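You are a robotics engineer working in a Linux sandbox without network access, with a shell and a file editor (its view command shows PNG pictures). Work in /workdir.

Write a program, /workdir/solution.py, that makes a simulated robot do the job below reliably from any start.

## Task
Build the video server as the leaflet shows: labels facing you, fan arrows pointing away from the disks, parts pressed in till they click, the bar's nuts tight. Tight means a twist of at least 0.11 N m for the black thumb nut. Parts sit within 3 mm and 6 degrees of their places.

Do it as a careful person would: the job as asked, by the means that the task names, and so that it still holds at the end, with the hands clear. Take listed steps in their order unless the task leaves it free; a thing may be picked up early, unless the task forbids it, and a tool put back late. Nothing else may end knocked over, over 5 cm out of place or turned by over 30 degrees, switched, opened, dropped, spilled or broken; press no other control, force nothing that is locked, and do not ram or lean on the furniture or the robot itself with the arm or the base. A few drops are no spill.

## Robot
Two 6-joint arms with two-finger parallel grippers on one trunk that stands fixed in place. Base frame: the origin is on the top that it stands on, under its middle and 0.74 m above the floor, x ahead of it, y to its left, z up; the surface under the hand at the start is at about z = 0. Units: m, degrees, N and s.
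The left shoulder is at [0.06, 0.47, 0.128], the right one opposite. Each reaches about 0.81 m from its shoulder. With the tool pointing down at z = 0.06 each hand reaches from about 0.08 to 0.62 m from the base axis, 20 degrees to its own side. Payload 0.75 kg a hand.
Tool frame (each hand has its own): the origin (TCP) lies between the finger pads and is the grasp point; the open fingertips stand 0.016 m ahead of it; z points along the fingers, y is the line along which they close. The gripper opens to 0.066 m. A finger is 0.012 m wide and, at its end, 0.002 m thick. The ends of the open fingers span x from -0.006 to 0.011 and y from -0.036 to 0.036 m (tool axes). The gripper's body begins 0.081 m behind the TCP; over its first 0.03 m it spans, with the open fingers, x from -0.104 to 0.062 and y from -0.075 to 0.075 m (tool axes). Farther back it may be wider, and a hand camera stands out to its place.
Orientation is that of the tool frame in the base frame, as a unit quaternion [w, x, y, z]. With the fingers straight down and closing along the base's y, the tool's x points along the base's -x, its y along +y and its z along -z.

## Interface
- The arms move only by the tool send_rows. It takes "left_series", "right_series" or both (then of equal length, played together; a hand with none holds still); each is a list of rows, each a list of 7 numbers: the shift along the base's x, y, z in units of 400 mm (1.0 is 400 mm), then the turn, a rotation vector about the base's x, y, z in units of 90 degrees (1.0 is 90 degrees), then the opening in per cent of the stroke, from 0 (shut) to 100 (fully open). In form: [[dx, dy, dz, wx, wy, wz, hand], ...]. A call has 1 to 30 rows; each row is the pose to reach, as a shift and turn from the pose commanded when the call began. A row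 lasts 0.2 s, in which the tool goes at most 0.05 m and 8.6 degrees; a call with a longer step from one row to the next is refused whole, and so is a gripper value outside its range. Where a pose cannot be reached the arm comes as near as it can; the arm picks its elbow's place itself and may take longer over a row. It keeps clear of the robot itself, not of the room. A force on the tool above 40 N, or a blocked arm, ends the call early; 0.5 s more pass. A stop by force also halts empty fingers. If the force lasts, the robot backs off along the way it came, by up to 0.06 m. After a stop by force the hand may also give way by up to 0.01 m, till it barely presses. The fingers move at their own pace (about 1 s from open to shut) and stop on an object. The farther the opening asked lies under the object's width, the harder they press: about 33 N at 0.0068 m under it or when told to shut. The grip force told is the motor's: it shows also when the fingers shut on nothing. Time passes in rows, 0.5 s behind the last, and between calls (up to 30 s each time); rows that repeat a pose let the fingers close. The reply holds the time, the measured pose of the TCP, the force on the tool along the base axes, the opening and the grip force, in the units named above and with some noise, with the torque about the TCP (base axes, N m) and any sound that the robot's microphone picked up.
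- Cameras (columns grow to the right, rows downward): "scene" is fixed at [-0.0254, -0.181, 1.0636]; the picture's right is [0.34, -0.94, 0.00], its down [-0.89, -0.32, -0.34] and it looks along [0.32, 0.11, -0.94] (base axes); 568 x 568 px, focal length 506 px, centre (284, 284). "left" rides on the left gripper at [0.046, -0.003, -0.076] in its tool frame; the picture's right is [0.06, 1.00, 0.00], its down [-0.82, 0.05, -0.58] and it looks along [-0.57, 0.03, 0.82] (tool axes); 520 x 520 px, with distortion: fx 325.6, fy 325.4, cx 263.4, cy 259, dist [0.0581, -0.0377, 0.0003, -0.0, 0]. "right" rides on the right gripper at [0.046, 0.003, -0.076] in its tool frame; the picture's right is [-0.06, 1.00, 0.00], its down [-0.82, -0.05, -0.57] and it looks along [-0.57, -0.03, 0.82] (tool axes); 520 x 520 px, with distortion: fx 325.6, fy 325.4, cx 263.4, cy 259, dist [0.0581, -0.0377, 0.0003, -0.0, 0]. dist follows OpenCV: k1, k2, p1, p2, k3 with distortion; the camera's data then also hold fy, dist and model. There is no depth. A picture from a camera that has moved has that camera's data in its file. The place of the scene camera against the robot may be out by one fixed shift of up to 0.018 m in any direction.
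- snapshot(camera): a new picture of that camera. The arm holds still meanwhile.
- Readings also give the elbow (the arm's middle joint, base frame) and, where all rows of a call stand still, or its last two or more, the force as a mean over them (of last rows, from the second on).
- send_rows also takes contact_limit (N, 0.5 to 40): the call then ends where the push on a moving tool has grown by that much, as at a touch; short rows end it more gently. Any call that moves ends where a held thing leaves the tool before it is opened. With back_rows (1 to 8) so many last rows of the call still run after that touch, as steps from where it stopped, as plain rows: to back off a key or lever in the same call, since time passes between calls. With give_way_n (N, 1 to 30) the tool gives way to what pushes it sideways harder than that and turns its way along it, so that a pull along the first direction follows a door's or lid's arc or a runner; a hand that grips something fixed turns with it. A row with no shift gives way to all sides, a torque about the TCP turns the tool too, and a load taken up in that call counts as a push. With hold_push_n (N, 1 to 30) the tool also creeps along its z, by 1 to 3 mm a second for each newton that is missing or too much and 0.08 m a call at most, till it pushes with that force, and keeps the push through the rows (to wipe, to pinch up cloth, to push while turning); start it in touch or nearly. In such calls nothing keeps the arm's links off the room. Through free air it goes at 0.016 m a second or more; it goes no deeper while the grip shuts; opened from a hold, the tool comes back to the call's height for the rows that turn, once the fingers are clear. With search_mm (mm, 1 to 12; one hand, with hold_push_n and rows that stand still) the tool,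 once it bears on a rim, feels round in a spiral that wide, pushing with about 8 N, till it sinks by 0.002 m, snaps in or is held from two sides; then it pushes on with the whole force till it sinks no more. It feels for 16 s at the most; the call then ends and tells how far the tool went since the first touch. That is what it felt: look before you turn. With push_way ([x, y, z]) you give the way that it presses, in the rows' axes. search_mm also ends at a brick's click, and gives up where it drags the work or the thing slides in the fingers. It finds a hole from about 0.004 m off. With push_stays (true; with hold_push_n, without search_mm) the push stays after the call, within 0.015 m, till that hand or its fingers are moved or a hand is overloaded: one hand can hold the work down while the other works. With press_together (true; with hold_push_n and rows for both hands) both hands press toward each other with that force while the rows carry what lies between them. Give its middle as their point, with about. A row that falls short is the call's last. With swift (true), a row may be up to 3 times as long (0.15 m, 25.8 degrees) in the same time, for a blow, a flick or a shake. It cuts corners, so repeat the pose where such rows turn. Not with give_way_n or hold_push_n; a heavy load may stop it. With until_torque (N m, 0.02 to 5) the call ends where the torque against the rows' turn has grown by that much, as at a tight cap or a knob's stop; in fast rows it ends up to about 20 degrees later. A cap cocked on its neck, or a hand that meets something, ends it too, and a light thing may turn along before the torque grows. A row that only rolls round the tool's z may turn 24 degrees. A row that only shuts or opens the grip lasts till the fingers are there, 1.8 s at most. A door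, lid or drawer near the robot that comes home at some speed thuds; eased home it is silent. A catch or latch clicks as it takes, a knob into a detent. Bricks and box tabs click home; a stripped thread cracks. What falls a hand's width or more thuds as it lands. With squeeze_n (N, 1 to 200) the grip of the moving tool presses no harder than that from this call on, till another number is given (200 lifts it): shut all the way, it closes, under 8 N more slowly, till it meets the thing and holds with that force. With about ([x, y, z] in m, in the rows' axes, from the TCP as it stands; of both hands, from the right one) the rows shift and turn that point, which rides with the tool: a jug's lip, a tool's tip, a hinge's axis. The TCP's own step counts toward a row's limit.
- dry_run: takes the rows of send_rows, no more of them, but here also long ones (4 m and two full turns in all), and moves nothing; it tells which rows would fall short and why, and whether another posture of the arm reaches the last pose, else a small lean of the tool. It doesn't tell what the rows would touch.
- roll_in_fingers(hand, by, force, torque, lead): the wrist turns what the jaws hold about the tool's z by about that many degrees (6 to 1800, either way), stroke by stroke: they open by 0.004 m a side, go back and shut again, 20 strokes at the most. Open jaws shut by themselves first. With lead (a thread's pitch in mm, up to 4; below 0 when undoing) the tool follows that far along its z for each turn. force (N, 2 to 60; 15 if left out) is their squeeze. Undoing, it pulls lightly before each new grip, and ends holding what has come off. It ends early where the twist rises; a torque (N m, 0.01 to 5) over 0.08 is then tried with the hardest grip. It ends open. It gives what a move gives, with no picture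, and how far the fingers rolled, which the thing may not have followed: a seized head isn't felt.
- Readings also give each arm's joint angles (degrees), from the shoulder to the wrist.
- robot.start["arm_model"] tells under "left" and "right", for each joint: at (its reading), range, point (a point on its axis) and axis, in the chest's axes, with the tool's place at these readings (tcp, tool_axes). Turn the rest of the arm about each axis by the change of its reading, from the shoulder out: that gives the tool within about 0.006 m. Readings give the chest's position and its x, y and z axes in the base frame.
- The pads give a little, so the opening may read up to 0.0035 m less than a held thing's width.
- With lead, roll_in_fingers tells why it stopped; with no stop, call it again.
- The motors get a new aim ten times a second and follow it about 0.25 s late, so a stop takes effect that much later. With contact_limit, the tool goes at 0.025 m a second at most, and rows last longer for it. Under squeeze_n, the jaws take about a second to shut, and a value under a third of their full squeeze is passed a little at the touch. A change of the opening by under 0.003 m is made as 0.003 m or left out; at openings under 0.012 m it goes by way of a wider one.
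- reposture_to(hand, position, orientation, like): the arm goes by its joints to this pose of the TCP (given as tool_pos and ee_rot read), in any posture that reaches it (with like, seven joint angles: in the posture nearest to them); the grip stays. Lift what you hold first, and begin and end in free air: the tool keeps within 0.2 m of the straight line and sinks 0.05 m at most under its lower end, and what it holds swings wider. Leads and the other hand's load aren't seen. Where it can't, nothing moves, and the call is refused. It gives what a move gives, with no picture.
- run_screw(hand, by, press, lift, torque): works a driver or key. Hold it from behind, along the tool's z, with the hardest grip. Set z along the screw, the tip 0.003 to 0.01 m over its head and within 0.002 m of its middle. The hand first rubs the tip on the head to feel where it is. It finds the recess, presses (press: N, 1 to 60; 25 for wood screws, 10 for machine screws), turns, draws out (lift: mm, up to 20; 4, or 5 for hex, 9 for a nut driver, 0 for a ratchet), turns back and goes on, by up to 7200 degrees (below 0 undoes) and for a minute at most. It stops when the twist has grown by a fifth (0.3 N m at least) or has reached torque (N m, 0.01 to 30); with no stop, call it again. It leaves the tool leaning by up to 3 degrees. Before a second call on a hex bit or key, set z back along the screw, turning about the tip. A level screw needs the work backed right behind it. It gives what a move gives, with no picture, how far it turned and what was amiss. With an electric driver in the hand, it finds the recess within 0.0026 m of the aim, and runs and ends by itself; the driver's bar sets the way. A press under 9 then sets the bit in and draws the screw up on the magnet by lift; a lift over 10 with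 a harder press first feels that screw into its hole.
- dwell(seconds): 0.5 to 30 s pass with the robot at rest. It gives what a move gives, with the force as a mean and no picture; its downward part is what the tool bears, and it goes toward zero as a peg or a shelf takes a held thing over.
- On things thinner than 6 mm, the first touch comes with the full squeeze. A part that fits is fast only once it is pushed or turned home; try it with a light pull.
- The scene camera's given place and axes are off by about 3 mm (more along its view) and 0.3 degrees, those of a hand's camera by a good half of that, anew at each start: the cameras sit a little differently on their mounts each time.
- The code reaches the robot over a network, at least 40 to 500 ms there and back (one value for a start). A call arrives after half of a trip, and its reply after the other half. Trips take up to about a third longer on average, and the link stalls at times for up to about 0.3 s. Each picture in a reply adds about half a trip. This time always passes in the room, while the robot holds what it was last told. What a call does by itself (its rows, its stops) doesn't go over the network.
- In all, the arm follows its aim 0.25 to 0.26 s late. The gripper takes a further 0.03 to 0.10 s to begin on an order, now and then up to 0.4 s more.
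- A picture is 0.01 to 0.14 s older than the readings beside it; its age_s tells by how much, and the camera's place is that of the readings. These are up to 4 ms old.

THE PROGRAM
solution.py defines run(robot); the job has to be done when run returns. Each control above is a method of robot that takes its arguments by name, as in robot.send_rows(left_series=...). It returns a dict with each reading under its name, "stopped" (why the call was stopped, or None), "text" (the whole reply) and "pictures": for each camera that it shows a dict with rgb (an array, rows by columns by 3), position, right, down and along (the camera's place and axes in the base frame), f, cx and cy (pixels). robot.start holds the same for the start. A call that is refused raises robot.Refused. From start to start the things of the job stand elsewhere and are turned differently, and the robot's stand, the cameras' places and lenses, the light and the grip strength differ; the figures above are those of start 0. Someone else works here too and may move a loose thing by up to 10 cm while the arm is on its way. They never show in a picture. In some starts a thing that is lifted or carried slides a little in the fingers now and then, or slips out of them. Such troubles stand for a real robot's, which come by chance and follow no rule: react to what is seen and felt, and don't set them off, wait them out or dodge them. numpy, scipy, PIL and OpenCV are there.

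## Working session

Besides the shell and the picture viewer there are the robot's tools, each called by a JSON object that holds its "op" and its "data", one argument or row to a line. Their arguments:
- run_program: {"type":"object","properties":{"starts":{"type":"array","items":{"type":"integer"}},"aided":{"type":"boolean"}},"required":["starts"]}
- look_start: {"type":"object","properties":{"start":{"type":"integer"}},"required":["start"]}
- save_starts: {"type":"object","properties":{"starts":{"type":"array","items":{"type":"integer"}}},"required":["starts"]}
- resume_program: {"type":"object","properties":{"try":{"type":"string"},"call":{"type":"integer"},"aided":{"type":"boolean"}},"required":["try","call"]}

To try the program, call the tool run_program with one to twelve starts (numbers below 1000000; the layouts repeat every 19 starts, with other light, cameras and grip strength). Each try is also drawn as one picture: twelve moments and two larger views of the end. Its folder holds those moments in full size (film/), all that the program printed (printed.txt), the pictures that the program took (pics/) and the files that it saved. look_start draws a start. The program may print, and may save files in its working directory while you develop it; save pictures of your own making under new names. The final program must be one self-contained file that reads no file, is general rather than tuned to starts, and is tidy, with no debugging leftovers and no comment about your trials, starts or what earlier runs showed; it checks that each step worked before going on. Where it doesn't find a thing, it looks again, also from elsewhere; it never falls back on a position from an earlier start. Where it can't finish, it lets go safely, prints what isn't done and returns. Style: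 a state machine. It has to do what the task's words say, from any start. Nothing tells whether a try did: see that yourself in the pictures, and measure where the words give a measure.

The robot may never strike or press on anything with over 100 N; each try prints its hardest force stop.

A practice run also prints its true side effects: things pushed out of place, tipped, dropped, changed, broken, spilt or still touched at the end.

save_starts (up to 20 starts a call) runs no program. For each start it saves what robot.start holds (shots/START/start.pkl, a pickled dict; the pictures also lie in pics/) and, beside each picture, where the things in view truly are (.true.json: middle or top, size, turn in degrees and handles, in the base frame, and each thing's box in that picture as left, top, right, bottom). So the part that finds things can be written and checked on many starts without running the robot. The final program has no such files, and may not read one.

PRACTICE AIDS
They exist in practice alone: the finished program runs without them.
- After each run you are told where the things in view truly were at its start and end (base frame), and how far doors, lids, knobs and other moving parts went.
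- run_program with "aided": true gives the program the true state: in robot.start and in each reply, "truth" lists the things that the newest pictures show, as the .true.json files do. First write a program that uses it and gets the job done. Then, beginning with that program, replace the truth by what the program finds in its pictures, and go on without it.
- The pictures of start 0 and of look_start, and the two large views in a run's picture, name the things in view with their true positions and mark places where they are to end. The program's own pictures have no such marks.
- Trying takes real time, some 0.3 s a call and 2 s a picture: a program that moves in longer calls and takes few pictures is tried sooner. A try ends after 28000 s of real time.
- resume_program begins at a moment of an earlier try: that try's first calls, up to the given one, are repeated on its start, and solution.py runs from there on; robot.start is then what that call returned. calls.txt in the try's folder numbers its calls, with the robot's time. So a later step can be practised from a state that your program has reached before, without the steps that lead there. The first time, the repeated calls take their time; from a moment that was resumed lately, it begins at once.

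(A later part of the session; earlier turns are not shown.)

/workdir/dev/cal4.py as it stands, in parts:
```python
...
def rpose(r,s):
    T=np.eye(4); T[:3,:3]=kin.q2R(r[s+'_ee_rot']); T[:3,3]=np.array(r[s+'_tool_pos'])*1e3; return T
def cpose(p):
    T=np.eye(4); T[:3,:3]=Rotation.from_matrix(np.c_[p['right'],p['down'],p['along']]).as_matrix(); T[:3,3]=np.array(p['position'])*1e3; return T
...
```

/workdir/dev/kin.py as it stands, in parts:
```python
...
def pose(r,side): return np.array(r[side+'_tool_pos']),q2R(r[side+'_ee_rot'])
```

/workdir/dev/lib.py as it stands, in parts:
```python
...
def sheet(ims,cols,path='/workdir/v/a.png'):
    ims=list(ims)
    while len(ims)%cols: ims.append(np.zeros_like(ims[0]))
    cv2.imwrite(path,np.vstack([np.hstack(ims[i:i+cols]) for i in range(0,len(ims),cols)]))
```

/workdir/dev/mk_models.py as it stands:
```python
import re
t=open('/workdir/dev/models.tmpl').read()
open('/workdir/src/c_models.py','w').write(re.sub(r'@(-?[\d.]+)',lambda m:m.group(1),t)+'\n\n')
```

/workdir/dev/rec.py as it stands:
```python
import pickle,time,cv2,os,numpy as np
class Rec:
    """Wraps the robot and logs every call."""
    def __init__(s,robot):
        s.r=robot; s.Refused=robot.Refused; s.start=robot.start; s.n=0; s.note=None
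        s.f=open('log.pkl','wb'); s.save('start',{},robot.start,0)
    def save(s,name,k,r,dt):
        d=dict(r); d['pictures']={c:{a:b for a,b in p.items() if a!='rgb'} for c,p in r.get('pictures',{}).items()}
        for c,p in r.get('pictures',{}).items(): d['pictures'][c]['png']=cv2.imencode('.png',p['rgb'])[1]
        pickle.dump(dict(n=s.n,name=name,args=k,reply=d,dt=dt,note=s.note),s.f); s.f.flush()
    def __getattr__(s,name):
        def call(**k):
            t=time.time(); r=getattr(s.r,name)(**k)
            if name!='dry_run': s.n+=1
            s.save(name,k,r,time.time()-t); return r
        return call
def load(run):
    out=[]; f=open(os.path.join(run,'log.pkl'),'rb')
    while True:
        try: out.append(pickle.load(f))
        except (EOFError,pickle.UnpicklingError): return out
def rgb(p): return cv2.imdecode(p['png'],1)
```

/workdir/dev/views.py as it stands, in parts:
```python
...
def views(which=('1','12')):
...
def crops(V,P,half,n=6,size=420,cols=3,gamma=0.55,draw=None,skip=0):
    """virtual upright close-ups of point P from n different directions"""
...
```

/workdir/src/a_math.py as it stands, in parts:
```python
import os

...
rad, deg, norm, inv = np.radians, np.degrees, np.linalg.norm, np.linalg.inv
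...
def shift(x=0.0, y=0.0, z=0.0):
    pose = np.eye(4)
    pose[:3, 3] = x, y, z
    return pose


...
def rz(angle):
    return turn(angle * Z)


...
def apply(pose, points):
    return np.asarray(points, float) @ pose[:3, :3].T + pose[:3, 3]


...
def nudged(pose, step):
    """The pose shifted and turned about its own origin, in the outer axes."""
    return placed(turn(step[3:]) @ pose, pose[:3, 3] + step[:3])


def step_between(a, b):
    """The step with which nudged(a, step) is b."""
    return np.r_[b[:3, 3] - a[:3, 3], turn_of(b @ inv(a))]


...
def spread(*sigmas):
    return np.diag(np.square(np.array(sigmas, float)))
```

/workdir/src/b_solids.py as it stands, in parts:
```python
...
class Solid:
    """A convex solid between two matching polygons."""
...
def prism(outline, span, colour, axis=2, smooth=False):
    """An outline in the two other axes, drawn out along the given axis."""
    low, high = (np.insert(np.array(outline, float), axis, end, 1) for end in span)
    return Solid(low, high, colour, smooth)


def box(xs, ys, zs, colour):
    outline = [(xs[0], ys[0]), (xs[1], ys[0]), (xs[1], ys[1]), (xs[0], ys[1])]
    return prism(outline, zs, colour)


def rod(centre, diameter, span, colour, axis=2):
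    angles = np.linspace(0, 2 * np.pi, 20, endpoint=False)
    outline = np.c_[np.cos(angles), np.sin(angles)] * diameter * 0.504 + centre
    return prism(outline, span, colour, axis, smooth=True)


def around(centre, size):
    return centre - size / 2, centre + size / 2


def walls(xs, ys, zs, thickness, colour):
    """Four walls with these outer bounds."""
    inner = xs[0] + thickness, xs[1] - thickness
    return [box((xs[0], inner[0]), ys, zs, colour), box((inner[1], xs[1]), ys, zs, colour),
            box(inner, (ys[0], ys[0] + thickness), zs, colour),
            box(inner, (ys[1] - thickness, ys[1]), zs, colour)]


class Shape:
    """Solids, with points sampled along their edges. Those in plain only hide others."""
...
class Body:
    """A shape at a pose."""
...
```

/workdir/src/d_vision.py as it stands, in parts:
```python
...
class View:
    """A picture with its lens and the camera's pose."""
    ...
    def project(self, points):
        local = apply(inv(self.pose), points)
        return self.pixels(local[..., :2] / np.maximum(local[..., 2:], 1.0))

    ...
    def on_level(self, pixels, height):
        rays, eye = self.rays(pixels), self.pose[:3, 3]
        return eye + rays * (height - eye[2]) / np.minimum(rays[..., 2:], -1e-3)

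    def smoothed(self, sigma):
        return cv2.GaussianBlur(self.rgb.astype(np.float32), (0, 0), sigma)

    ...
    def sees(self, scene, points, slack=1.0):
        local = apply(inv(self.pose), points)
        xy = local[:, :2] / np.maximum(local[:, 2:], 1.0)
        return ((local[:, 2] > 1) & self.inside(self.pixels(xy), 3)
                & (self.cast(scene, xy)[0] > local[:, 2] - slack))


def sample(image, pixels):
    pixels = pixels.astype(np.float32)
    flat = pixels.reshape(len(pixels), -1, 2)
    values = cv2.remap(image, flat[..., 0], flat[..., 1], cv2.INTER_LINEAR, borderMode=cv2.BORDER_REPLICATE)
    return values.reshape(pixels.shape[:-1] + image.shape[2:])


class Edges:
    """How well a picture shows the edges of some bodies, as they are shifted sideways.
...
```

View /workdir/v/a.png

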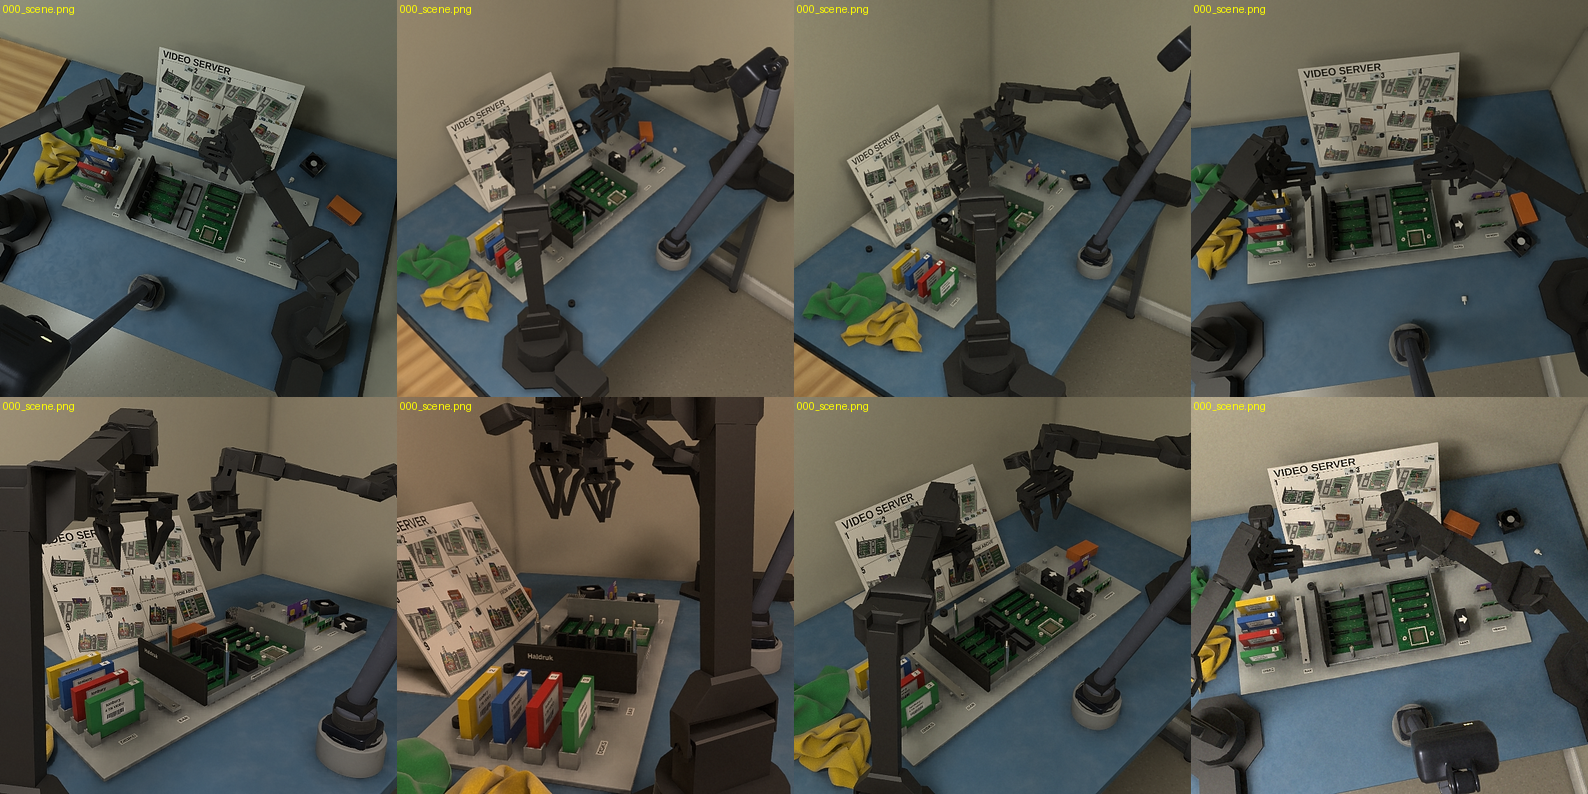

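```bash
cd /workdir; cat > /tmp/t.py <<'E'
import sys; sys.path.insert(0,'dev')
from views import *
V=views(('12',))
def d(v):
    a=np.linspace(0,6.28,16)[:,None]; o=[]
    for y in (-291,-336):
        for z in (8,17): o.append((np.c_[135+4.75*np.cos(a),y+4.75*np.sin(a),a*0+z],(0,255,255)))
    return o
cv2.imwrite('v/a.png',np.vstack([crops(V,(125,-313,15),50,n=3,size=500,draw=d),crops(V,(130,-205,20),55,n=3,size=500)]))
E
python3 /tmp/t.py
```

```text
(no output)
```

View /workdir/v/a.png

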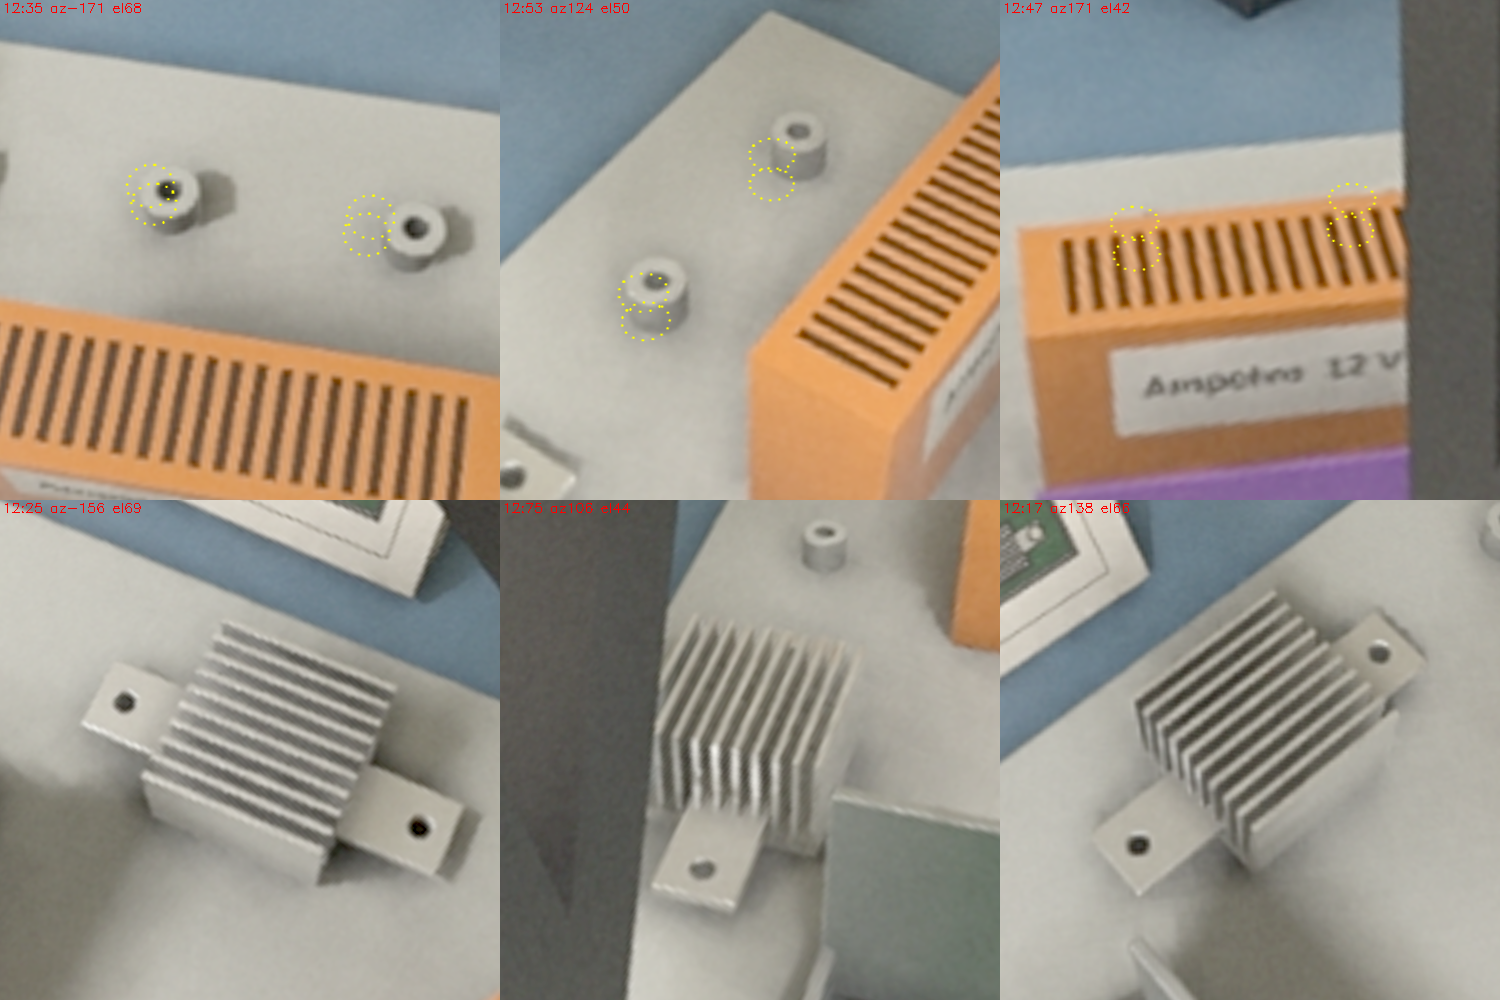

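```bash
cd /workdir; cat dev/refine.py dev/geo.py; python3 - <<'E'
t=open('/workdir/dev/models.tmpl').read()
t=t.replace('''    for y in (@-290.5, @-336.5):
        centre, top = (@129.6, y), @14.2
        solids += [rod(centre, @7.8, (BOARD_TOP, top), HOLDER), rod(centre, @5.5, (top, top + 0.05), (60, 60, 58))]''','''    for y in (@-295.0, @-345.0):
        centre, top = (@135.0, y), @18.0
        solids += [rod(centre, @12.0, (BOARD_TOP, top), HOLDER), rod(centre, @4.6, (top, top + 0.05), (60, 60, 58))]''')
t=t.replace("[box(around(k * @5.0, @1.7), (-20, 20), (top, 14), METAL) for k in range(-4, 5)]","[box(around((k - 3.5) * @5.5, @1.6), (-20, 20), (top, 14), METAL) for k in range(8)]")
t=t.replace("walls(around(POWER_X, @33.9), around(PCB_Y, @96.8), (PCB, @28.0), @4.6, BLACK)","walls(around(POWER_X, @31.8), around(PCB_Y, @97.8), (PCB, @28.0), @2.5, BLACK)").replace("@-97.0, @93.9","@-94.0, @93.9").replace("@42.0, @78.3","@42.0, @78.0")
open('/workdir/dev/models.tmpl','w').write(t)
E
```

```text
import re,pickle,sys,time
import lib
from lib import *
from geo import getviews,masked,regauge
TM=open('models.tmpl').read(); PAT=r'@(-?[\d.]+)'
x0=np.array([float(a) for a in re.findall(PAT,TM)])
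def text(x,fmt='(%r)'):
    it=iter(x); return re.sub(PAT,lambda m:fmt%float(next(it)),TM)
class Lite:
    def __init__(s,low,high,colour,smooth=False): s.corners=np.vstack([low,high]).astype(float)
class LiteShape:
    def __init__(s,solids,spacing=0,plain=()): s.corners=np.vstack([a.corners for a in list(solids)+list(plain)])
SOL=open('/workdir/src/b_solids.py').read()
def build(x,lite=False):
    g=dict(vars(lib)); exec(SOL,g)
    if lite: g.update(Solid=Lite,Shape=LiteShape)
    exec(text(x),g); return g
def scene(g,run):
    S=[(g['KIT'],np.eye(4)),(g['BAR'],shift(10,205,20)),(g['SINK'],shift(130,-205,22)),(g['CARD'],shift(32,-310,34)),(g['MEMORY'],shift(-55,-305,23)),(g['MEMORY'],shift(-13,-305,23))]
    S+=[(g['DISKS'][c],shift(x,305,46.3)) for c,x in (('green',-50),('red',-5),('blue',40),('yellow',85))]
    if run=='1': S+=[(g['FAN'],shift(x,-205,38)) for x in(-55,35)]+[(g['POWER'],shift(66,-364,21)@rz(1)@ry(-90))]
    else: S+=[(g['POWER'],shift(82,-310,31))]
    return [Body(*s) for s in S]
def interp(shape):
    """sample -> (corner i, corner j, fraction)"""
    out=np.zeros((len(shape.points),3))
    for n,(k,f,h) in enumerate(shape.owner):
        s=shape.solids[k]; i,j=[(e[0],e[1]) for e in s.edges if (e[2],e[3])==(f,h)][0]
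        out[n]=shape.starts[k]+i,shape.starts[k]+j,norm(shape.points[n]-s.corners[i])/norm(s.corners[j]-s.corners[i])
    return out
if __name__=='__main__':
    V=getviews(); regauge(V,pickle.load(open('gauge.pkl','rb')))
    for v in V: v['view'].pose=pickle.load(open('poses.pkl','rb'))[v['run'],v['n']]
    for v in V: v['pose0']=v['view'].pose.copy()
    x=x0.copy(); N=len(x)
    sched=[(2,8),(1.5,6),(1.5,6),(1,4),(1,4),(1,3),(1,3),(1,3)] if len(sys.argv)<2 else [(1.5,6),(1,4),(1,3),(1,3),(1,3)]
    for it,(grain,reach) in enumerate(sched):
        g=build(x); S={r:scene(g,r) for r in('1','12')}
        if it==0 or True:
            gs=[build(x+0.01*e,True) for e in np.eye(N)]
            D={r:[np.stack([(scene(h,r)[b].shape.corners-S[r][b].shape.corners)/0.01 for h in gs],-1) for b in range(len(S[r]))] for r in S}
            I={r:[interp(b.shape) for b in S[r]] for r in S}
        H=np.eye(N)/3**2; rhs=(x0-x)/3**2; keep=[]; sh=[]
        for v in V:
            r=v['run']; eye=v['view'].pose[:3,3]; e=masked(v,Edges(v['view'],S[r],S[r],eye,reach,grain,most=1500))
            if e.count<50: continue
            f=Fit([e],spread(2,2,2,.4,.4,.4)); sh.append(f.share)
            found,w=e.offsets(f.step,2.5*e.pitch); w=w/(1.6*e.pitch)**2/4
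            Jx=np.zeros((e.count,N))
            for b in range(len(S[r])):
                m=e.origin[:,0]==b
                if not m.any(): continue
                i,j,u=I[r][b][e.origin[m,1]].T; d=D[r][b][i.astype(int)]*(1-u)[:,None,None]+D[r][b][j.astype(int)]*u[:,None,None]
                Jx[m]=np.einsum('nk,nkp->np',e.jacobian[m,:3]@S[r][b].pose[:3,:3],d)
            P=inv(spread(1.5,1.5,1.5,.3,.3,.3)); c=step_between(v['pose0'],v['view'].pose)
            A=e.jacobian.T*w@e.jacobian+P; B=e.jacobian.T*w@Jx; a=e.jacobian.T*w@found+P@c
            H+=Jx.T*w@Jx-B.T@inv(A)@B; rhs+=Jx.T*w@found-B.T@inv(A)@a; keep.append((v,A,B,a))
        dx=np.linalg.solve(H,rhs); x+=dx
        for v,A,B,a in keep: v['view'].pose=nudged(v['view'].pose,-np.linalg.solve(A,a-B@dx))
        print(it,np.mean(sh),np.abs(dx).max(),np.mean([step_between(v['pose0'],v['view'].pose) for v in V],0))
    open('models_fit.tmpl','w').write(text(x,'@%.1f'))
    pickle.dump({(v['run'],v['n']):v['view'].pose for v in V},open('poses.pkl','wb'))
    print('\n'.join(l.strip() for l in text(x,'@%.1f').split('\n') if '@' in l))
from lib import *
import views as vw,time,pickle
def getviews():
    V=vw.views()
    for v in V:
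        T=np.eye(4);T[:3,:3]=v['R'];T[:3,3]=v['c']
        rgb=v['rgb']; v['view']=View(dict(rgb=rgb,f=325.6,fy=325.4,cx=263.4,cy=259,dist=vw.Dc),T)
    return V
def masked(v,e):
    if e.count: e.weight*=sample(v['mask'],e.image_points[None])[0]
    return e
def regauge(V,G):
    for v in V: v['view'].pose=G[v['run']]@v['view'].pose; v['R']=v['view'].pose[:3,:3]; v['c']=v['view'].pose[:3,3]
if __name__=='__main__':
    V=getviews(); kit=Body(KIT,np.eye(4)); G={}
    for k in ('1','12'):
        W=[v for v in V if v['run']==k]; G[k]=np.eye(4)
        for grain,reach in ((3,14),(1.5,6),(1,4)):
            t=time.time(); E=[masked(v,Edges(v['view'],[kit],[kit],np.zeros(3),reach,grain)) for v in W]
            f=Fit(E,spread(4,4,4,.5,.5,.5),search=200 if grain==3 else 0); print(k,f.step,f.share,(time.time()-t)/len(W))
            g=inv(nudged(np.eye(4),f.step)); regauge(W,{k:g}); G[k]=g@G[k]
    pickle.dump(G,open('gauge.pkl','wb'))
    sheet([overlay(v['view'],[kit],scale=1.6) for v in V if (v['run'],v['n']) in (('12',57),('1',107),('12',53),('1',91))],2)
```

```bash
cd /workdir/dev; time python3 refine.py s
```

```text
0 0.6836095196337852 1.2551060524017676 [-0.11 -0.03  0.18  0.01 -0.02 -0.01]
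1 0.6901237618093001 0.9764521258217452 [-0.    0.01  0.06  0.   -0.   -0.  ]
2 0.695024604438575 1.4480900758655337 [ 0.02 -0.    0.07  0.    0.   -0.  ]
3 0.7011892275735764 1.256726124032955 [ 0.04 -0.    0.06  0.    0.01 -0.  ]
4 0.7043694903735664 0.5397639371325176 [ 0.04 -0.    0.06  0.    0.01 -0.  ]
BOARD_TOP, FLOOR, PCB = 8.0, @15.8, @17.8
PCB_Y, CPU_X, PIN_SPAN = @-89.8, @-64.3, @36.0
MEMORY_XS, CARD_X, POWER_X = (@-16.0, @12.0), @42.1, @78.0
FAN_XS, FAN_Y = (@-41.8, @42.2), @-6.1
DISK_XS, DISK_Y = np.array([-1.5, -0.5, 0.5, 1.5]) * @36.0, @83.9
STUD_X, POST_TOP, STUD_TOP = @84.2, @93.6, @107.7
solids = [box(around(x, @8.1), around(PCB_Y, length), (PCB, @24.0), BLACK)]
solids += channel(x, PCB_Y + end * (length / 2 + @2.9), end, @7.3, @6.0, (PCB, @34.8), @2.0, WHITE)
box(around(0, @201.0), (@148.4, @155.2), (BOARD_TOP, @78.1), BLACK),
box((-100, 100), (@-151.0, @-147.9), (BOARD_TOP, @68.3), (105, 110, 105)),
box((@-97.0, @95.2), (@-145.8, @-34.1), (FLOOR, PCB), GREEN),
box((@-71.9, @71.8), (@30.1, 138), (FLOOR, PCB), GREEN),
box(around(CPU_X, @27.7), around(PCB_Y, @27.8), (PCB, @20.9), (150, 135, 112))]
solids += walls(around(CPU_X, @44.8), around(PCB_Y, @44.8), (PCB, @25.3), @1.4, WHITE)
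centre, top = (CPU_X, PCB_Y + side * PIN_SPAN), @25.6
solids += [rod(centre, @9.5, (PCB, top), WHITE), rod(centre, @4.1, (top, top + 0.05), SOOT),
box(around(side * @98.4, 2), (-148, 150), (BOARD_TOP, @27.9), STEEL)]
solids += walls(around(POWER_X, @33.1), around(PCB_Y, @97.0), (PCB, @27.8), @3.9, BLACK)
solids += walls(around(x, @65.9), around(FAN_Y, @30.8), (FLOOR, @30.9), @2.6, BLACK)
solids += [box(around(x, @10.5), (DISK_Y - @39.0, DISK_Y - @6.1), (PCB, @23.1), BLACK),
box(around(x, @9.5), (DISK_Y + @0.4, DISK_Y + @40.3), (PCB, @22.6), BLACK)]
solids += channel(x, DISK_Y + end * @53.0, end, @20.7, @12.8, (PCB, @56.0), 2.6, BLACK)
for x, y, length in ((@-100.2, @-205.0, @27.4), (@-100.3, @204.9, @22.3), (@-80.3, @-305.3, @37.6), (@-80.2, @305.1, @32.4)):
solids.append(box(around(x, @10.6), around(y, length), (BOARD_TOP, 8.1), (175, 172, 160)))
solids += [rod((side * STUD_X, DISK_Y), @4.9, (POST_TOP, STUD_TOP), (160, 145, 110)),
rod((side * STUD_X, DISK_Y), @10.5, (POST_TOP - 0.1, POST_TOP), METAL)]
for y in (@-290.5, @-340.6):
centre, top = (@135.5, y), @17.7
solids += [rod(centre, @12.5, (BOARD_TOP, top), HOLDER), rod(centre, @4.6, (top, top + 0.05), (60, 60, 58))]
box(around(0, @11.4), (@-44.0, @-27.8), (38, 38.05), WHITE),
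box((-7.55, -7.5), around(0, @62.2), (@-7.7, @32.2), (170, 168, 165))],
box((-0.85, -0.8), (@-29.5, @0.6), (@4.7, @14.4), WHITE)]
solids += [box((-2, 2), around(y * @15.5, @9.8), (@-4.1, @5.1), BLACK) for y in (-1.5, -0.5, 0.5, 1.5)]
solids += [box((-5, 5), around(side * @27.0, @13.8), (@-1.2, @11.2), (165, 130, 40)) for side in (-1, 1)]
solids += [box((-2, 2), around(y * @23.8, @10.1), (@-15.7, @-6.6), BLACK) for y in (-1.5, -0.5, 0.5, 1.5)]
box(around(0, @17.9), around(0, @78.9), (23, 23.05), (105, 50, 20)),
box((-13.05, -13), around(0, @66.1), (@-2.0, @18.4), WHITE)])
rod((0, 0), @21.8, (-12.6, -12.5), (185, 185, 182), axis=1),
box(around(0, @9.0), (@-1.0, @9.9), (30, 30.05), WHITE),
prism([(@-11.4, -1.0), (0, @-11.2), (@11.0, -1.0)], (30, 30.05), WHITE)], 1.5)
solids += [box(around((k - 3.5) * @5.7, @1.5), (-20, 20), (top, 14), METAL) for k in range(8)]
lug = @-6.5
solids += [box(around(0, @18.7), sorted((side * 20, side * 43)), (lug - 3, lug), METAL),
rod((0, side * PIN_SPAN), @4.1, (lug, lug + 0.05), (45, 42, 38))]
solids += [rod((side * STUD_X, 0), @5.9, (3, 3.05), (70, 70, 66)) for side in (-1, 1)]
real	0m49.561s
user	0m48.610s
sys	0m0.359s
```

```bash
cd /workdir; rm dev/mk_models.py; cat > src/c_models.py <<'E'
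# ----------------------------------------------------------------------------
# The kit. Its frame lies on the table under the middle of the chassis, x away
# from the robot and y toward the disks. A part's frame lies in its middle, with
# the kit's axes when the part is built in.
# ----------------------------------------------------------------------------

TABLE, BOARD, STEEL, WHITE = (58, 80, 100), (132, 130, 122), (128, 128, 126), (190, 185, 172)
BLACK, SOOT, GREEN, ORANGE = (34, 32, 33), (12, 12, 12), (26, 76, 36), (170, 80, 28)
PURPLE, METAL, HOLDER = (90, 45, 125), (158, 155, 146), (125, 124, 120)
DISK_COLOURS = {"red": (150, 38, 36), "yellow": (185, 140, 22), "green": (40, 125, 58), "blue": (32, 68, 135)}
UNKNOWN = (np.nan,) * 3

BOARD_X, BOARD_Y, BOARD_TOP, FLOOR, PCB = (-130, 170), (-380, 380), 8.0, 15.8, 17.7
MAINBOARD, BACKPLANE = ((-96, 95), (-146, -34)), ((-72, 72), (30, 138))
PCB_Y, CPU_X, PIN_SPAN = -90.0, -64.2, 36.0
MEMORY_XS, CARD_X, POWER_X = (-16.0, 12.0), 42.0, 78.0
FAN_XS, FAN_Y = (-42.0, 42.0), -6.0
DISK_XS, DISK_Y = (-54.0, -18.0, 18.0, 54.0), 84.0
STUD_X, POST_TOP, STUD_TOP = 84.1, 93.6, 107.7
PIN_STANDS, STAND_TOP = ((135.3, -290.3), (135.3, -340.3)), 17.7
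MEMORY_RACKS, CARD_RACK, BAR_RACK = ((-55, -305), (-13, -305)), (32, -310), (10, 205)
DISK_RACKS = ((-50, 305), (-5, 305), (40, 305), (85, 305))


def channels(x, y, length, width, depth, zs, wall, colour):
    """Two facing U's that take the ends of a flat part; the length is over their backs."""
    solids = []
    for end in (-1, 1):
        back = y + end * length / 2
        solids.append(box(around(x, width), sorted((back, back - end * wall)), zs, colour))
        solids += [box(around(x + side * (width - wall) / 2, wall),
                       sorted((back - end * wall, back - end * depth)), zs, colour) for side in (-1, 1)]
    return solids


def kit_shape():
    solids = [box(BOARD_X, BOARD_Y, (0, BOARD_TOP), BOARD),
              box((-100.5, 100.5), (148.4, 155.2), (BOARD_TOP, 78.1), BLACK),
              box((-100, 100), (-151, -148), (BOARD_TOP, 68.3), (105, 110, 105)),
              box(*MAINBOARD, (FLOOR, PCB), GREEN), box(*BACKPLANE, (FLOOR, PCB), GREEN),
              box(around(CPU_X, 27.8), around(PCB_Y, 27.8), (PCB, 20.9), (150, 135, 112))]
    solids += walls(around(CPU_X, 44.8), around(PCB_Y, 44.8), (PCB, 25.3), 1.5, WHITE)
    for side in (-1, 1):
        socket, stud = (CPU_X, PCB_Y + side * PIN_SPAN), (side * STUD_X, DISK_Y)
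        solids += [rod(socket, 9.5, (PCB, 25.6), WHITE), rod(socket, 4.1, (25.6, 25.65), SOOT),
                   rod(stud, 4.9, (POST_TOP, STUD_TOP), (160, 145, 110)),
                   rod(stud, 10.4, (POST_TOP - 0.1, POST_TOP), METAL),
                   box(around(side * 98.4, 2), (-148, 150), (BOARD_TOP, 27.9), STEEL)]
    for x, length in (*((x, 68) for x in MEMORY_XS), (CARD_X, 92)):
        solids.append(box(around(x, 8.1), around(PCB_Y, length), (PCB, 24), BLACK))
        solids += channels(x, PCB_Y, length + 5.8, 7.3, 6, (PCB, 34.8), 2, WHITE)
    solids += walls(around(POWER_X, 32.5), around(PCB_Y, 97.5), (PCB, 27.8), 3, BLACK)
    for x in FAN_XS:
        solids += walls(around(x, 65.9), around(FAN_Y, 30.8), (FLOOR, 30.9), 2.6, BLACK)
    for x in DISK_XS:
        solids += [box(around(x, 10.5), (DISK_Y - 39, DISK_Y - 6), (PCB, 23), BLACK),
                   box(around(x, 9.5), (DISK_Y + 0.4, DISK_Y + 40), (PCB, 22.6), BLACK)]
        solids += channels(x, DISK_Y, 106, 20.7, 12.8, (PCB, 56), 2.6, BLACK)
    for x, y, length in ((-100.2, -205, 27.4), (-100.2, 205, 22.3), (-80.2, -305.2, 37.6), (-80.2, 305.1, 32.4)):
        solids.append(box(around(x, 10.6), around(y, length), (BOARD_TOP, 8.1), (175, 172, 160)))
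    for stand in PIN_STANDS:
        solids += [rod(stand, 12.4, (BOARD_TOP, STAND_TOP), HOLDER),
                   rod(stand, 4.6, (STAND_TOP, STAND_TOP + 0.05), (60, 60, 58))]
    plain = [box((-100, 100), (-150, 150), (BOARD_TOP, FLOOR), STEEL),
             box((-420, 420), (-700, 700), (-20, 0), TABLE)]
    for side in (-1, 1):
        plain += [rod((side * STUD_X, DISK_Y), 8.9, (FLOOR, POST_TOP - 0.1), (90, 110, 95)),
                  box(around(BAR_RACK[0] + side * 60, 5), around(BAR_RACK[1], 26), (BOARD_TOP, 17), HOLDER)]
    for rack in MEMORY_RACKS:
        plain += channels(*rack, 74, 7, 6, (BOARD_TOP, 25), 2, HOLDER)
    plain += channels(*CARD_RACK, 98, 7, 6, (BOARD_TOP, 28), 2, HOLDER)
    for rack in DISK_RACKS:
        plain += channels(*rack, 106, 21, 12, (BOARD_TOP, 30), 2.5, HOLDER)
    return Shape(solids, 3.0, plain)


def disk_shape(colour):
    return Shape([box((-7.5, 7.5), (-50, 50), (-32, 38), colour),
                  box((-5.7, 5.7), (-44, -27.8), (38, 38.05), WHITE),
                  box((-7.55, -7.5), (-31, 31), (-7.7, 32.2), (170, 168, 165))],
                 plain=[box((-2, 2), (4, 38), (-38, -32), BLACK)])


def memory_shape():
    solids = [box((-0.8, 0.8), (-34, 34), (-15, 15), (40, 110, 55)),
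              box((-0.85, -0.8), (-29.5, 0.6), (4.7, 14.4), WHITE)]
    solids += [box((-2, 2), around(y * 15.5, 9.8), (-4.1, 5.1), BLACK) for y in (-1.5, -0.5, 0.5, 1.5)]
    return Shape(solids, 1.5)


def card_shape():
    solids = [box((-0.8, 0.8), (-46, 46), (-26, 26), PURPLE)]
    solids += [box((-5, 5), around(side * 27, 13.8), (-1.2, 11.2), (165, 130, 40)) for side in (-1, 1)]
    solids += [box((-2, 2), around(y * 23.8, 10), (-15.7, -6.6), BLACK) for y in (-1.5, -0.5, 0.5, 1.5)]
    return Shape(solids, 1.5)


def power_shape():
    return Shape([box((-13, 13), (-46, 46), (-23, 23), ORANGE),
                  box((-9, 9), (-39.5, 39.5), (23, 23.05), (105, 50, 20)),
                  box((-13.05, -13), (-33, 33), (-2, 18.4), WHITE)])


def fan_shape():
    return Shape([box((-30, 30), (-12.5, 12.5), (-30, 30), BLACK),
                  rod((0, 0), 21.8, (-12.6, -12.5), (185, 185, 182), axis=1),
                  box((-4.5, 4.5), (-1, 10), (30, 30.05), WHITE),
                  prism([(-11.2, -1), (0, -11.2), (11.2, -1)], (30, 30.05), WHITE)], 1.5)


def sink_shape():
    base, lug = -8.0, -6.5
    solids = [box((-20, 20), (-20, 20), (-14, base), METAL)]
    solids += [box(around((k - 3.5) * 5.6, 1.5), (-20, 20), (base, 14), METAL) for k in range(8)]
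    for side in (-1, 1):
        solids += [box((-9.3, 9.3), sorted((side * 20, side * 43)), (lug - 3, lug), METAL),
                   rod((0, side * PIN_SPAN), 4.2, (lug, lug + 0.05), (45, 42, 38))]
    return Shape(solids, 1.5, [box((-19, 19), (-18.5, 18.5), (base, 6), (45, 42, 38))])


def bar_shape():
    solids = [box((-93, 93), (-9, 9), (-3, 3), (170, 170, 160))]
    solids += [rod((side * STUD_X, 0), 5.9, (3, 3.05), (70, 70, 66)) for side in (-1, 1)]
    return Shape(solids)


KIT = kit_shape()
DISKS = {name: disk_shape(colour) for name, colour in DISK_COLOURS.items()}
MEMORY, CARD, POWER, FAN, SINK, BAR = (
    memory_shape(), card_shape(), power_shape(), fan_shape(), sink_shape(), bar_shape())
PIN = Shape([rod((0, 0), 13, (-1.5, 10.5), WHITE), rod((0, 0), 4, (-10.5, -1.5), WHITE)], 1.2)
NUT = Shape([rod((0, 0), 19.5, (-6, 6), BLACK), rod((0, 0), 5.5, (6, 6.05), SOOT)])


# ----------------------------------------------------------------------------
# The hand, in the tool frame
# ----------------------------------------------------------------------------

STROKE, TIP = 66.0, np.array([3.8, 0.0, 16.0])
FINGER_SECTIONS = ((16, -0.9, 8.5, -0.1, 0.5), (-20, -14.1, 20.4, 3.6, 18), (-40, -22, 27, 5.5, 24),
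                   (-52, -25, 30, 6, 25), (-78, -22, 25, 6, 25))


def finger_solids(width, colour, grown=0.0):
    solids = []
    for side in (-1, 1):
        rings = [[(x, side * (width / 2 + y), z) for x, y in
                  ((low - grown, inner - grown), (high + grown, inner - grown),
                   (high + grown, outer + grown), (low - grown, outer + grown))]
                 for z, low, high, inner, outer in FINGER_SECTIONS]
        solids += [Solid(a, b, colour) for a, b in zip(rings, rings[1:])]
    return solids


@functools.lru_cache(32)
def finger_mask(width):
    """The fingers as something that hides what lies behind them."""
    return Shape([], plain=finger_solids(width, UNKNOWN, grown=0.5))


def fingertip_shape(width):
    """The fingers with edges to fit at their ends."""
    ends = finger_solids(width, BLACK)[::len(FINGER_SECTIONS) - 1]
    return Shape(ends, 1.0, finger_solids(width + 1, UNKNOWN)[1:len(FINGER_SECTIONS) - 1]
                 + finger_solids(width + 1, UNKNOWN)[len(FINGER_SECTIONS):])


HAND_BODY = [box((-21, 25), (-76, 76), (-101, -76), BLACK), box((25, 62), (-13, 13), (-95, -74), BLACK),
             box((-40, 14), (-25, 25), (-140, -88), BLACK), box((-42, 40), (-35, 35), (-215, -135), BLACK),
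             prism([(-110, -97), (-92, -97), (-40, -118), (-40, -136), (-78, -141), (-120, -122)],
                   (-25, 25), BLACK, axis=1)]


E
sed -i 's/^import os$/import functools\nimport os/' src/a_math.py
cat > dev/loc.py <<'E'
import pickle,time
exec(open('/workdir/dev/cal4.py').read().split("def calibrate")[0])
KB=Body(KIT,np.eye(4))
def rough_bases(view,hand):
    pitch=6.; xs,ys=np.arange(0,660,pitch),np.arange(-420,420,pitch)
    pts=np.stack(np.meshgrid(xs,ys,[PCB],indexing='ij'),-1).reshape(-1,3)
    c=sample(view.smoothed(1.5),view.project(pts).reshape(len(xs),len(ys),2)); seen=view.sees([hand],pts).reshape(c.shape[:2])
    green=(c[...,1]>1.25*np.maximum(c[...,0],c[...,2])+2)
    ev=(seen*np.where(green,1,-.25)).astype(np.float32); out=[]
    g=np.stack(np.meshgrid(np.arange(-162,163,pitch),np.arange(-240,241,pitch),indexing='ij'),-1)
    for yaw in (-12,-6,0,6,12):
        l=g@rz(yaw)[:2,:2]; t=np.full(l.shape[:2],-.7,np.float32)
        for (x0,x1),(y0,y1) in (MAINBOARD,BACKPLANE): t[(l[...,0]>x0)&(l[...,0]<x1)&(l[...,1]>y0)&(l[...,1]<y1)]=1
        s=cv2.filter2D(ev,-1,t,borderType=cv2.BORDER_CONSTANT); pk=(s==cv2.dilate(s,np.ones((15,15))))&(s>0)
        out+=[(s[i,j]*(1-abs(yaw)/200),xs[i],ys[j],yaw) for i,j in np.argwhere(pk)]
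    out.sort(reverse=True); keep=[]
    for o in out:
        if all(np.hypot(o[1]-k[1],o[2]-k[2])>40 for k in keep): keep.append(o)
    return keep[:3]
def moved(piv,step): return inv(nudged(shift(*piv),step)@shift(*-piv))
res={}
for s in range(19):
    r=pickle.load(open(f'/workdir/shots/{s}/start.pkl','rb'))
    for side in ('left','right'):
        t0=time.time(); p=r['pictures'][side]; tool=rpose(r,side); mount=inv(tool)@cpose(p); v=View(p,cpose(p)); best=None
        C=rough_bases(v,Body(finger_mask(66),tool))
        for sc,x,y,yaw in C[:1]:
            base=inv(shift(x,y)@rz(yaw)); v.pose=base@cpose(p); piv=v.on_level(v.centre-[0,120],PCB)
            for grain,reach,pr,search in ((5,30,spread(10,10,8,3,3,3),600),(3,14,spread(4,4,4,1.5,1.5,1.5),200),(2,8,spread(3,3,3,1,1,1),0),(1,4,spread(2,2,2,.5,.5,.5),0)):
                f=Fit([Edges(v,[KB,Body(finger_mask(66),v.pose@inv(mount))],[KB],piv,reach,grain,most=400)],pr,search=search); v.pose=moved(piv,f.step)@v.pose
        d=step_between(base@cpose(p),v.pose); print(s,side,[tuple(int(a) for a in c) for c in C],'share %.2f'%f.share,d,'%.2f'%(time.time()-t0)); res[s,side]=v.pose,mount
pickle.dump(res,open('/workdir/dev/startposes.pkl','wb'))
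E
python3 dev/loc.py
```

```text
0 left [(373, 276, -18, 0), (294, 252, 138, 0), (264, 510, 54, 0)] share 0.61 [-13.37  -0.56   0.44   0.08  -2.47   1.34] 0.16
0 right [(473, 282, -6, 0), (310, 288, -180, -6), (252, 522, -246, 0)] share 0.74 [-2.43 12.4   0.52 -2.   -1.14  0.22] 0.13
1 left [(532, 336, -18, 0), (355, 348, 162, 0), (303, 300, 150, 12)] share 0.67 [ 2.6   3.27  1.7  -0.71  0.79 -0.11] 0.13
1 right [(808, 324, -6, 0), (452, 360, -174, 6), (236, 342, 192, 0)] share 0.77 [-6.61 12.51  0.41 -1.55 -0.74 -3.16] 0.14
2 left [(354, 330, 60, 0), (348, 384, 66, 12), (282, 306, 204, 0)] share 0.61 [-9.44 29.41 -0.19 -3.65 -2.4  -2.17] 0.14
2 right [(640, 348, 30, 0), (382, 366, -144, 6), (181, 492, -360, 0)] share 0.72 [13.36 -2.89 -0.59  0.14 -0.06  2.68] 0.14
3 left [(381, 336, 30, 0), (333, 312, 210, 0), (280, 396, 186, -12)] share 0.68 [ 1.1  -0.36  1.16 -0.17 -0.71 -0.59] 0.12
3 right [(571, 342, 24, 0), (363, 348, -150, -6), (226, 486, -366, 0)] share 0.80 [ 2.72 -5.4  -0.1   0.63 -1.17  2.47] 0.12
4 left [(579, 336, 30, 0), (357, 342, 204, 0), (310, 294, 198, 12)] share 0.66 [ 4.11  0.44  0.41  0.2   0.54 -1.29] 0.13
4 right [(484, 360, 36, 0), (406, 318, 30, 12), (376, 366, -138, 6)] share 0.73 [24.7   4.17  2.55 -0.7   0.77 -0.92] 0.13
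5 left [(223, 522, 54, 0), (212, 264, 204, 0), (206, 288, 54, 0)] share 0.23 [ -1.61 -27.28   4.55   1.26   2.59   2.5 ] 0.12
5 right [(774, 276, 18, 0), (370, 306, -150, 6), (218, 522, -210, 0)] share 0.73 [-14.13  -8.18   1.81   1.04  -2.37  -0.73] 0.14
6 left [(466, 330, -36, 0), (424, 354, 144, 0), (354, 282, 132, 12)] share 0.71 [ -2.99 -15.41   1.74   1.37   0.54   1.79] 0.13
6 right [(680, 354, -30, 0), (396, 378, -204, 6), (200, 468, -414, 0)] share 0.80 [ 21.41 -18.37   4.51   3.23   2.91  -0.88] 0.13
7 left [(540, 336, 24, 6), (314, 330, 198, 0), (282, 282, 192, 12)] share 0.67 [-14.81 -14.15   0.81   1.76  -2.06   3.96] 0.14
7 right [(700, 378, 24, 0), (389, 396, -150, 6), (175, 492, -366, 0)] share 0.72 [ 45.48 -18.81   6.61   4.14   5.56  -0.88] 0.13
8 left [(366, 360, 24, 0), (304, 324, 204, 0), (282, 402, 180, -6)] share 0.67 [27.63  0.44  4.91 -0.49  3.1  -0.47] 0.13
8 right [(512, 342, 30, 0), (395, 366, -138, 6), (211, 474, -360, 0)] share 0.77 [ 6.96 -0.56  3.07 -0.41  0.04  0.42] 0.13
9 left [(397, 318, -96, 0), (373, 294, 84, 0), (314, 468, 396, 0)] share 0.71 [-14.01 -29.28  -2.23   2.61  -2.16   2.01] 0.12
9 right [(757, 360, -72, 0), (407, 384, -240, 6), (211, 384, 114, 0)] share 0.71 [29.29 -4.68  5.5   1.29  3.14 -4.5 ] 0.14
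10 left [(422, 348, -6, 0), (371, 360, 168, 0), (224, 480, 414, 0)] share 0.72 [12.62 20.74  4.7  -2.45  2.14 -1.38] 0.13
10 right [(668, 354, -24, 0), (368, 366, -192, 6), (179, 486, -408, 0)] share 0.76 [21.15 -4.34 -1.74  0.49  0.76 -1.27] 0.14
11 left [(359, 270, -42, 0), (327, 240, 138, 0), (280, 450, 414, -12)] share 0.67 [-11.47 -25.06   4.12   2.58  -1.6    2.95] 0.12
11 right [(465, 282, -24, 0), (304, 330, -198, 6), (197, 540, -204, 0)] share 0.62 [-8.34 -2.68 -1.79  0.98 -1.81 -1.55] 0.13
12 left [(284, 312, 138, 0), (279, 396, 138, 0), (271, 372, -12, 0)] share 0.20 [16.43  4.52  4.14 -1.85  4.58 -2.08] 0.13
12 right [(674, 360, -18, 0), (394, 366, -192, 6), (190, 486, -408, 0)] share 0.76 [27.24 -1.09 -0.1   0.15  0.16  2.07] 0.14
13 left [(447, 264, 12, 0), (294, 498, 90, 0), (287, 240, 186, 0)] share 0.62 [-21.32 -26.16  -2.24   2.95  -3.35   3.01] 0.14
13 right [(720, 324, 30, 0), (381, 324, -144, 6), (209, 348, 210, 0)] share 0.23 [-53.11   0.68  -2.98  -0.67  -8.35   2.4 ] 0.15
14 left [(370, 282, -30, 0), (342, 354, -24, 12), (288, 240, 126, 12)] share 0.61 [ -0.16 -16.17  -0.4    2.2   -1.14  -0.64] 0.13
14 right [(487, 282, -12, 0), (392, 294, -186, -6), (247, 462, -402, 0)] share 0.68 [-2.48  7.75  2.99 -1.46 -0.81  0.83] 0.13
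15 left [(535, 294, 48, 0), (507, 342, 54, 12), (277, 270, 216, 0)] share 0.62 [10.74 17.07  6.55 -2.26  2.34  0.75] 0.15
15 right [(450, 294, 24, 0), (318, 330, -150, 6), (208, 480, -360, 0)] share 0.72 [10.08 -8.65  1.82  1.39  1.49  0.04] 0.13
16 left [(300, 462, 414, -12), (284, 444, 276, 6), (220, 492, 30, 0)] share 0.04 [-4.13 -9.85  7.01  1.52  0.79  2.69] 0.14
16 right [(461, 270, -24, 0), (282, 300, -204, 0), (219, 528, -198, 0)] share 0.67 [-18.77   1.45  -6.5   -0.59  -3.53  -1.06] 0.13
17 left [(330, 306, 42, 6), (314, 282, 198, 0), (299, 390, 192, -6)] share 0.63 [-5.56 15.77  2.14 -1.6  -0.15  1.22] 0.13
17 right [(468, 300, 30, 0), (308, 300, -144, -6), (201, 540, -168, 0)] share 0.66 [15.42 -6.01  3.43  0.85  0.33  4.27] 0.13
18 left [(386, 294, -42, 0), (344, 264, 114, 0), (315, 348, 114, 0)] share 0.51 [ 12.22 -15.19   3.25   2.07   0.34  -1.75] 0.13
18 right [(463, 282, -6, 0), (287, 288, -180, -6), (211, 534, -240, 0)] share 0.64 [-3.76 11.85 -3.71 -2.54 -1.68  0.74] 0.12
```

```bash
cd /workdir; cat > /tmp/t.py <<'E'
import pickle
exec(open('/workdir/dev/cal4.py').read().split("def calibrate")[0])
P=pickle.load(open('dev/startposes.pkl','rb')); ims=[]
def draw(v,lean=33,x0=190,y=(-216,204),L=297):
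    T=shift(x0,0,0)@ry(lean); c=apply(T,[(0,y[0],0),(0,y[1],0),(0,y[1],L),(0,y[0],L)]); im=np.ascontiguousarray(v.rgb[...,::-1]).copy()
    for a,b in zip(c,np.roll(c,-1,0)):
        for u in v.project(np.linspace(a,b,40)): cv2.circle(im,tuple((u*8).astype(int)),8,(0,0,255),-1,cv2.LINE_AA,3)
    return im
for s,o in ((0,(285,-20)),(3,(335,30)),(13,(285,30))):
    r=pickle.load(open(f'shots/{s}/start.pkl','rb'))
    for side in ('left','right'): ims.append(draw(View(r['pictures'][side],P[s,side][0]))[::-1,::-1])
    ims.append(cv2.resize(draw(View(r['pictures']['scene'],shift(-o[0],-o[1])@cpose(r['pictures']['scene']))),(520,520)))
sheet(ims,3)
E
python3 /tmp/t.py
```

```text
(no output)
```

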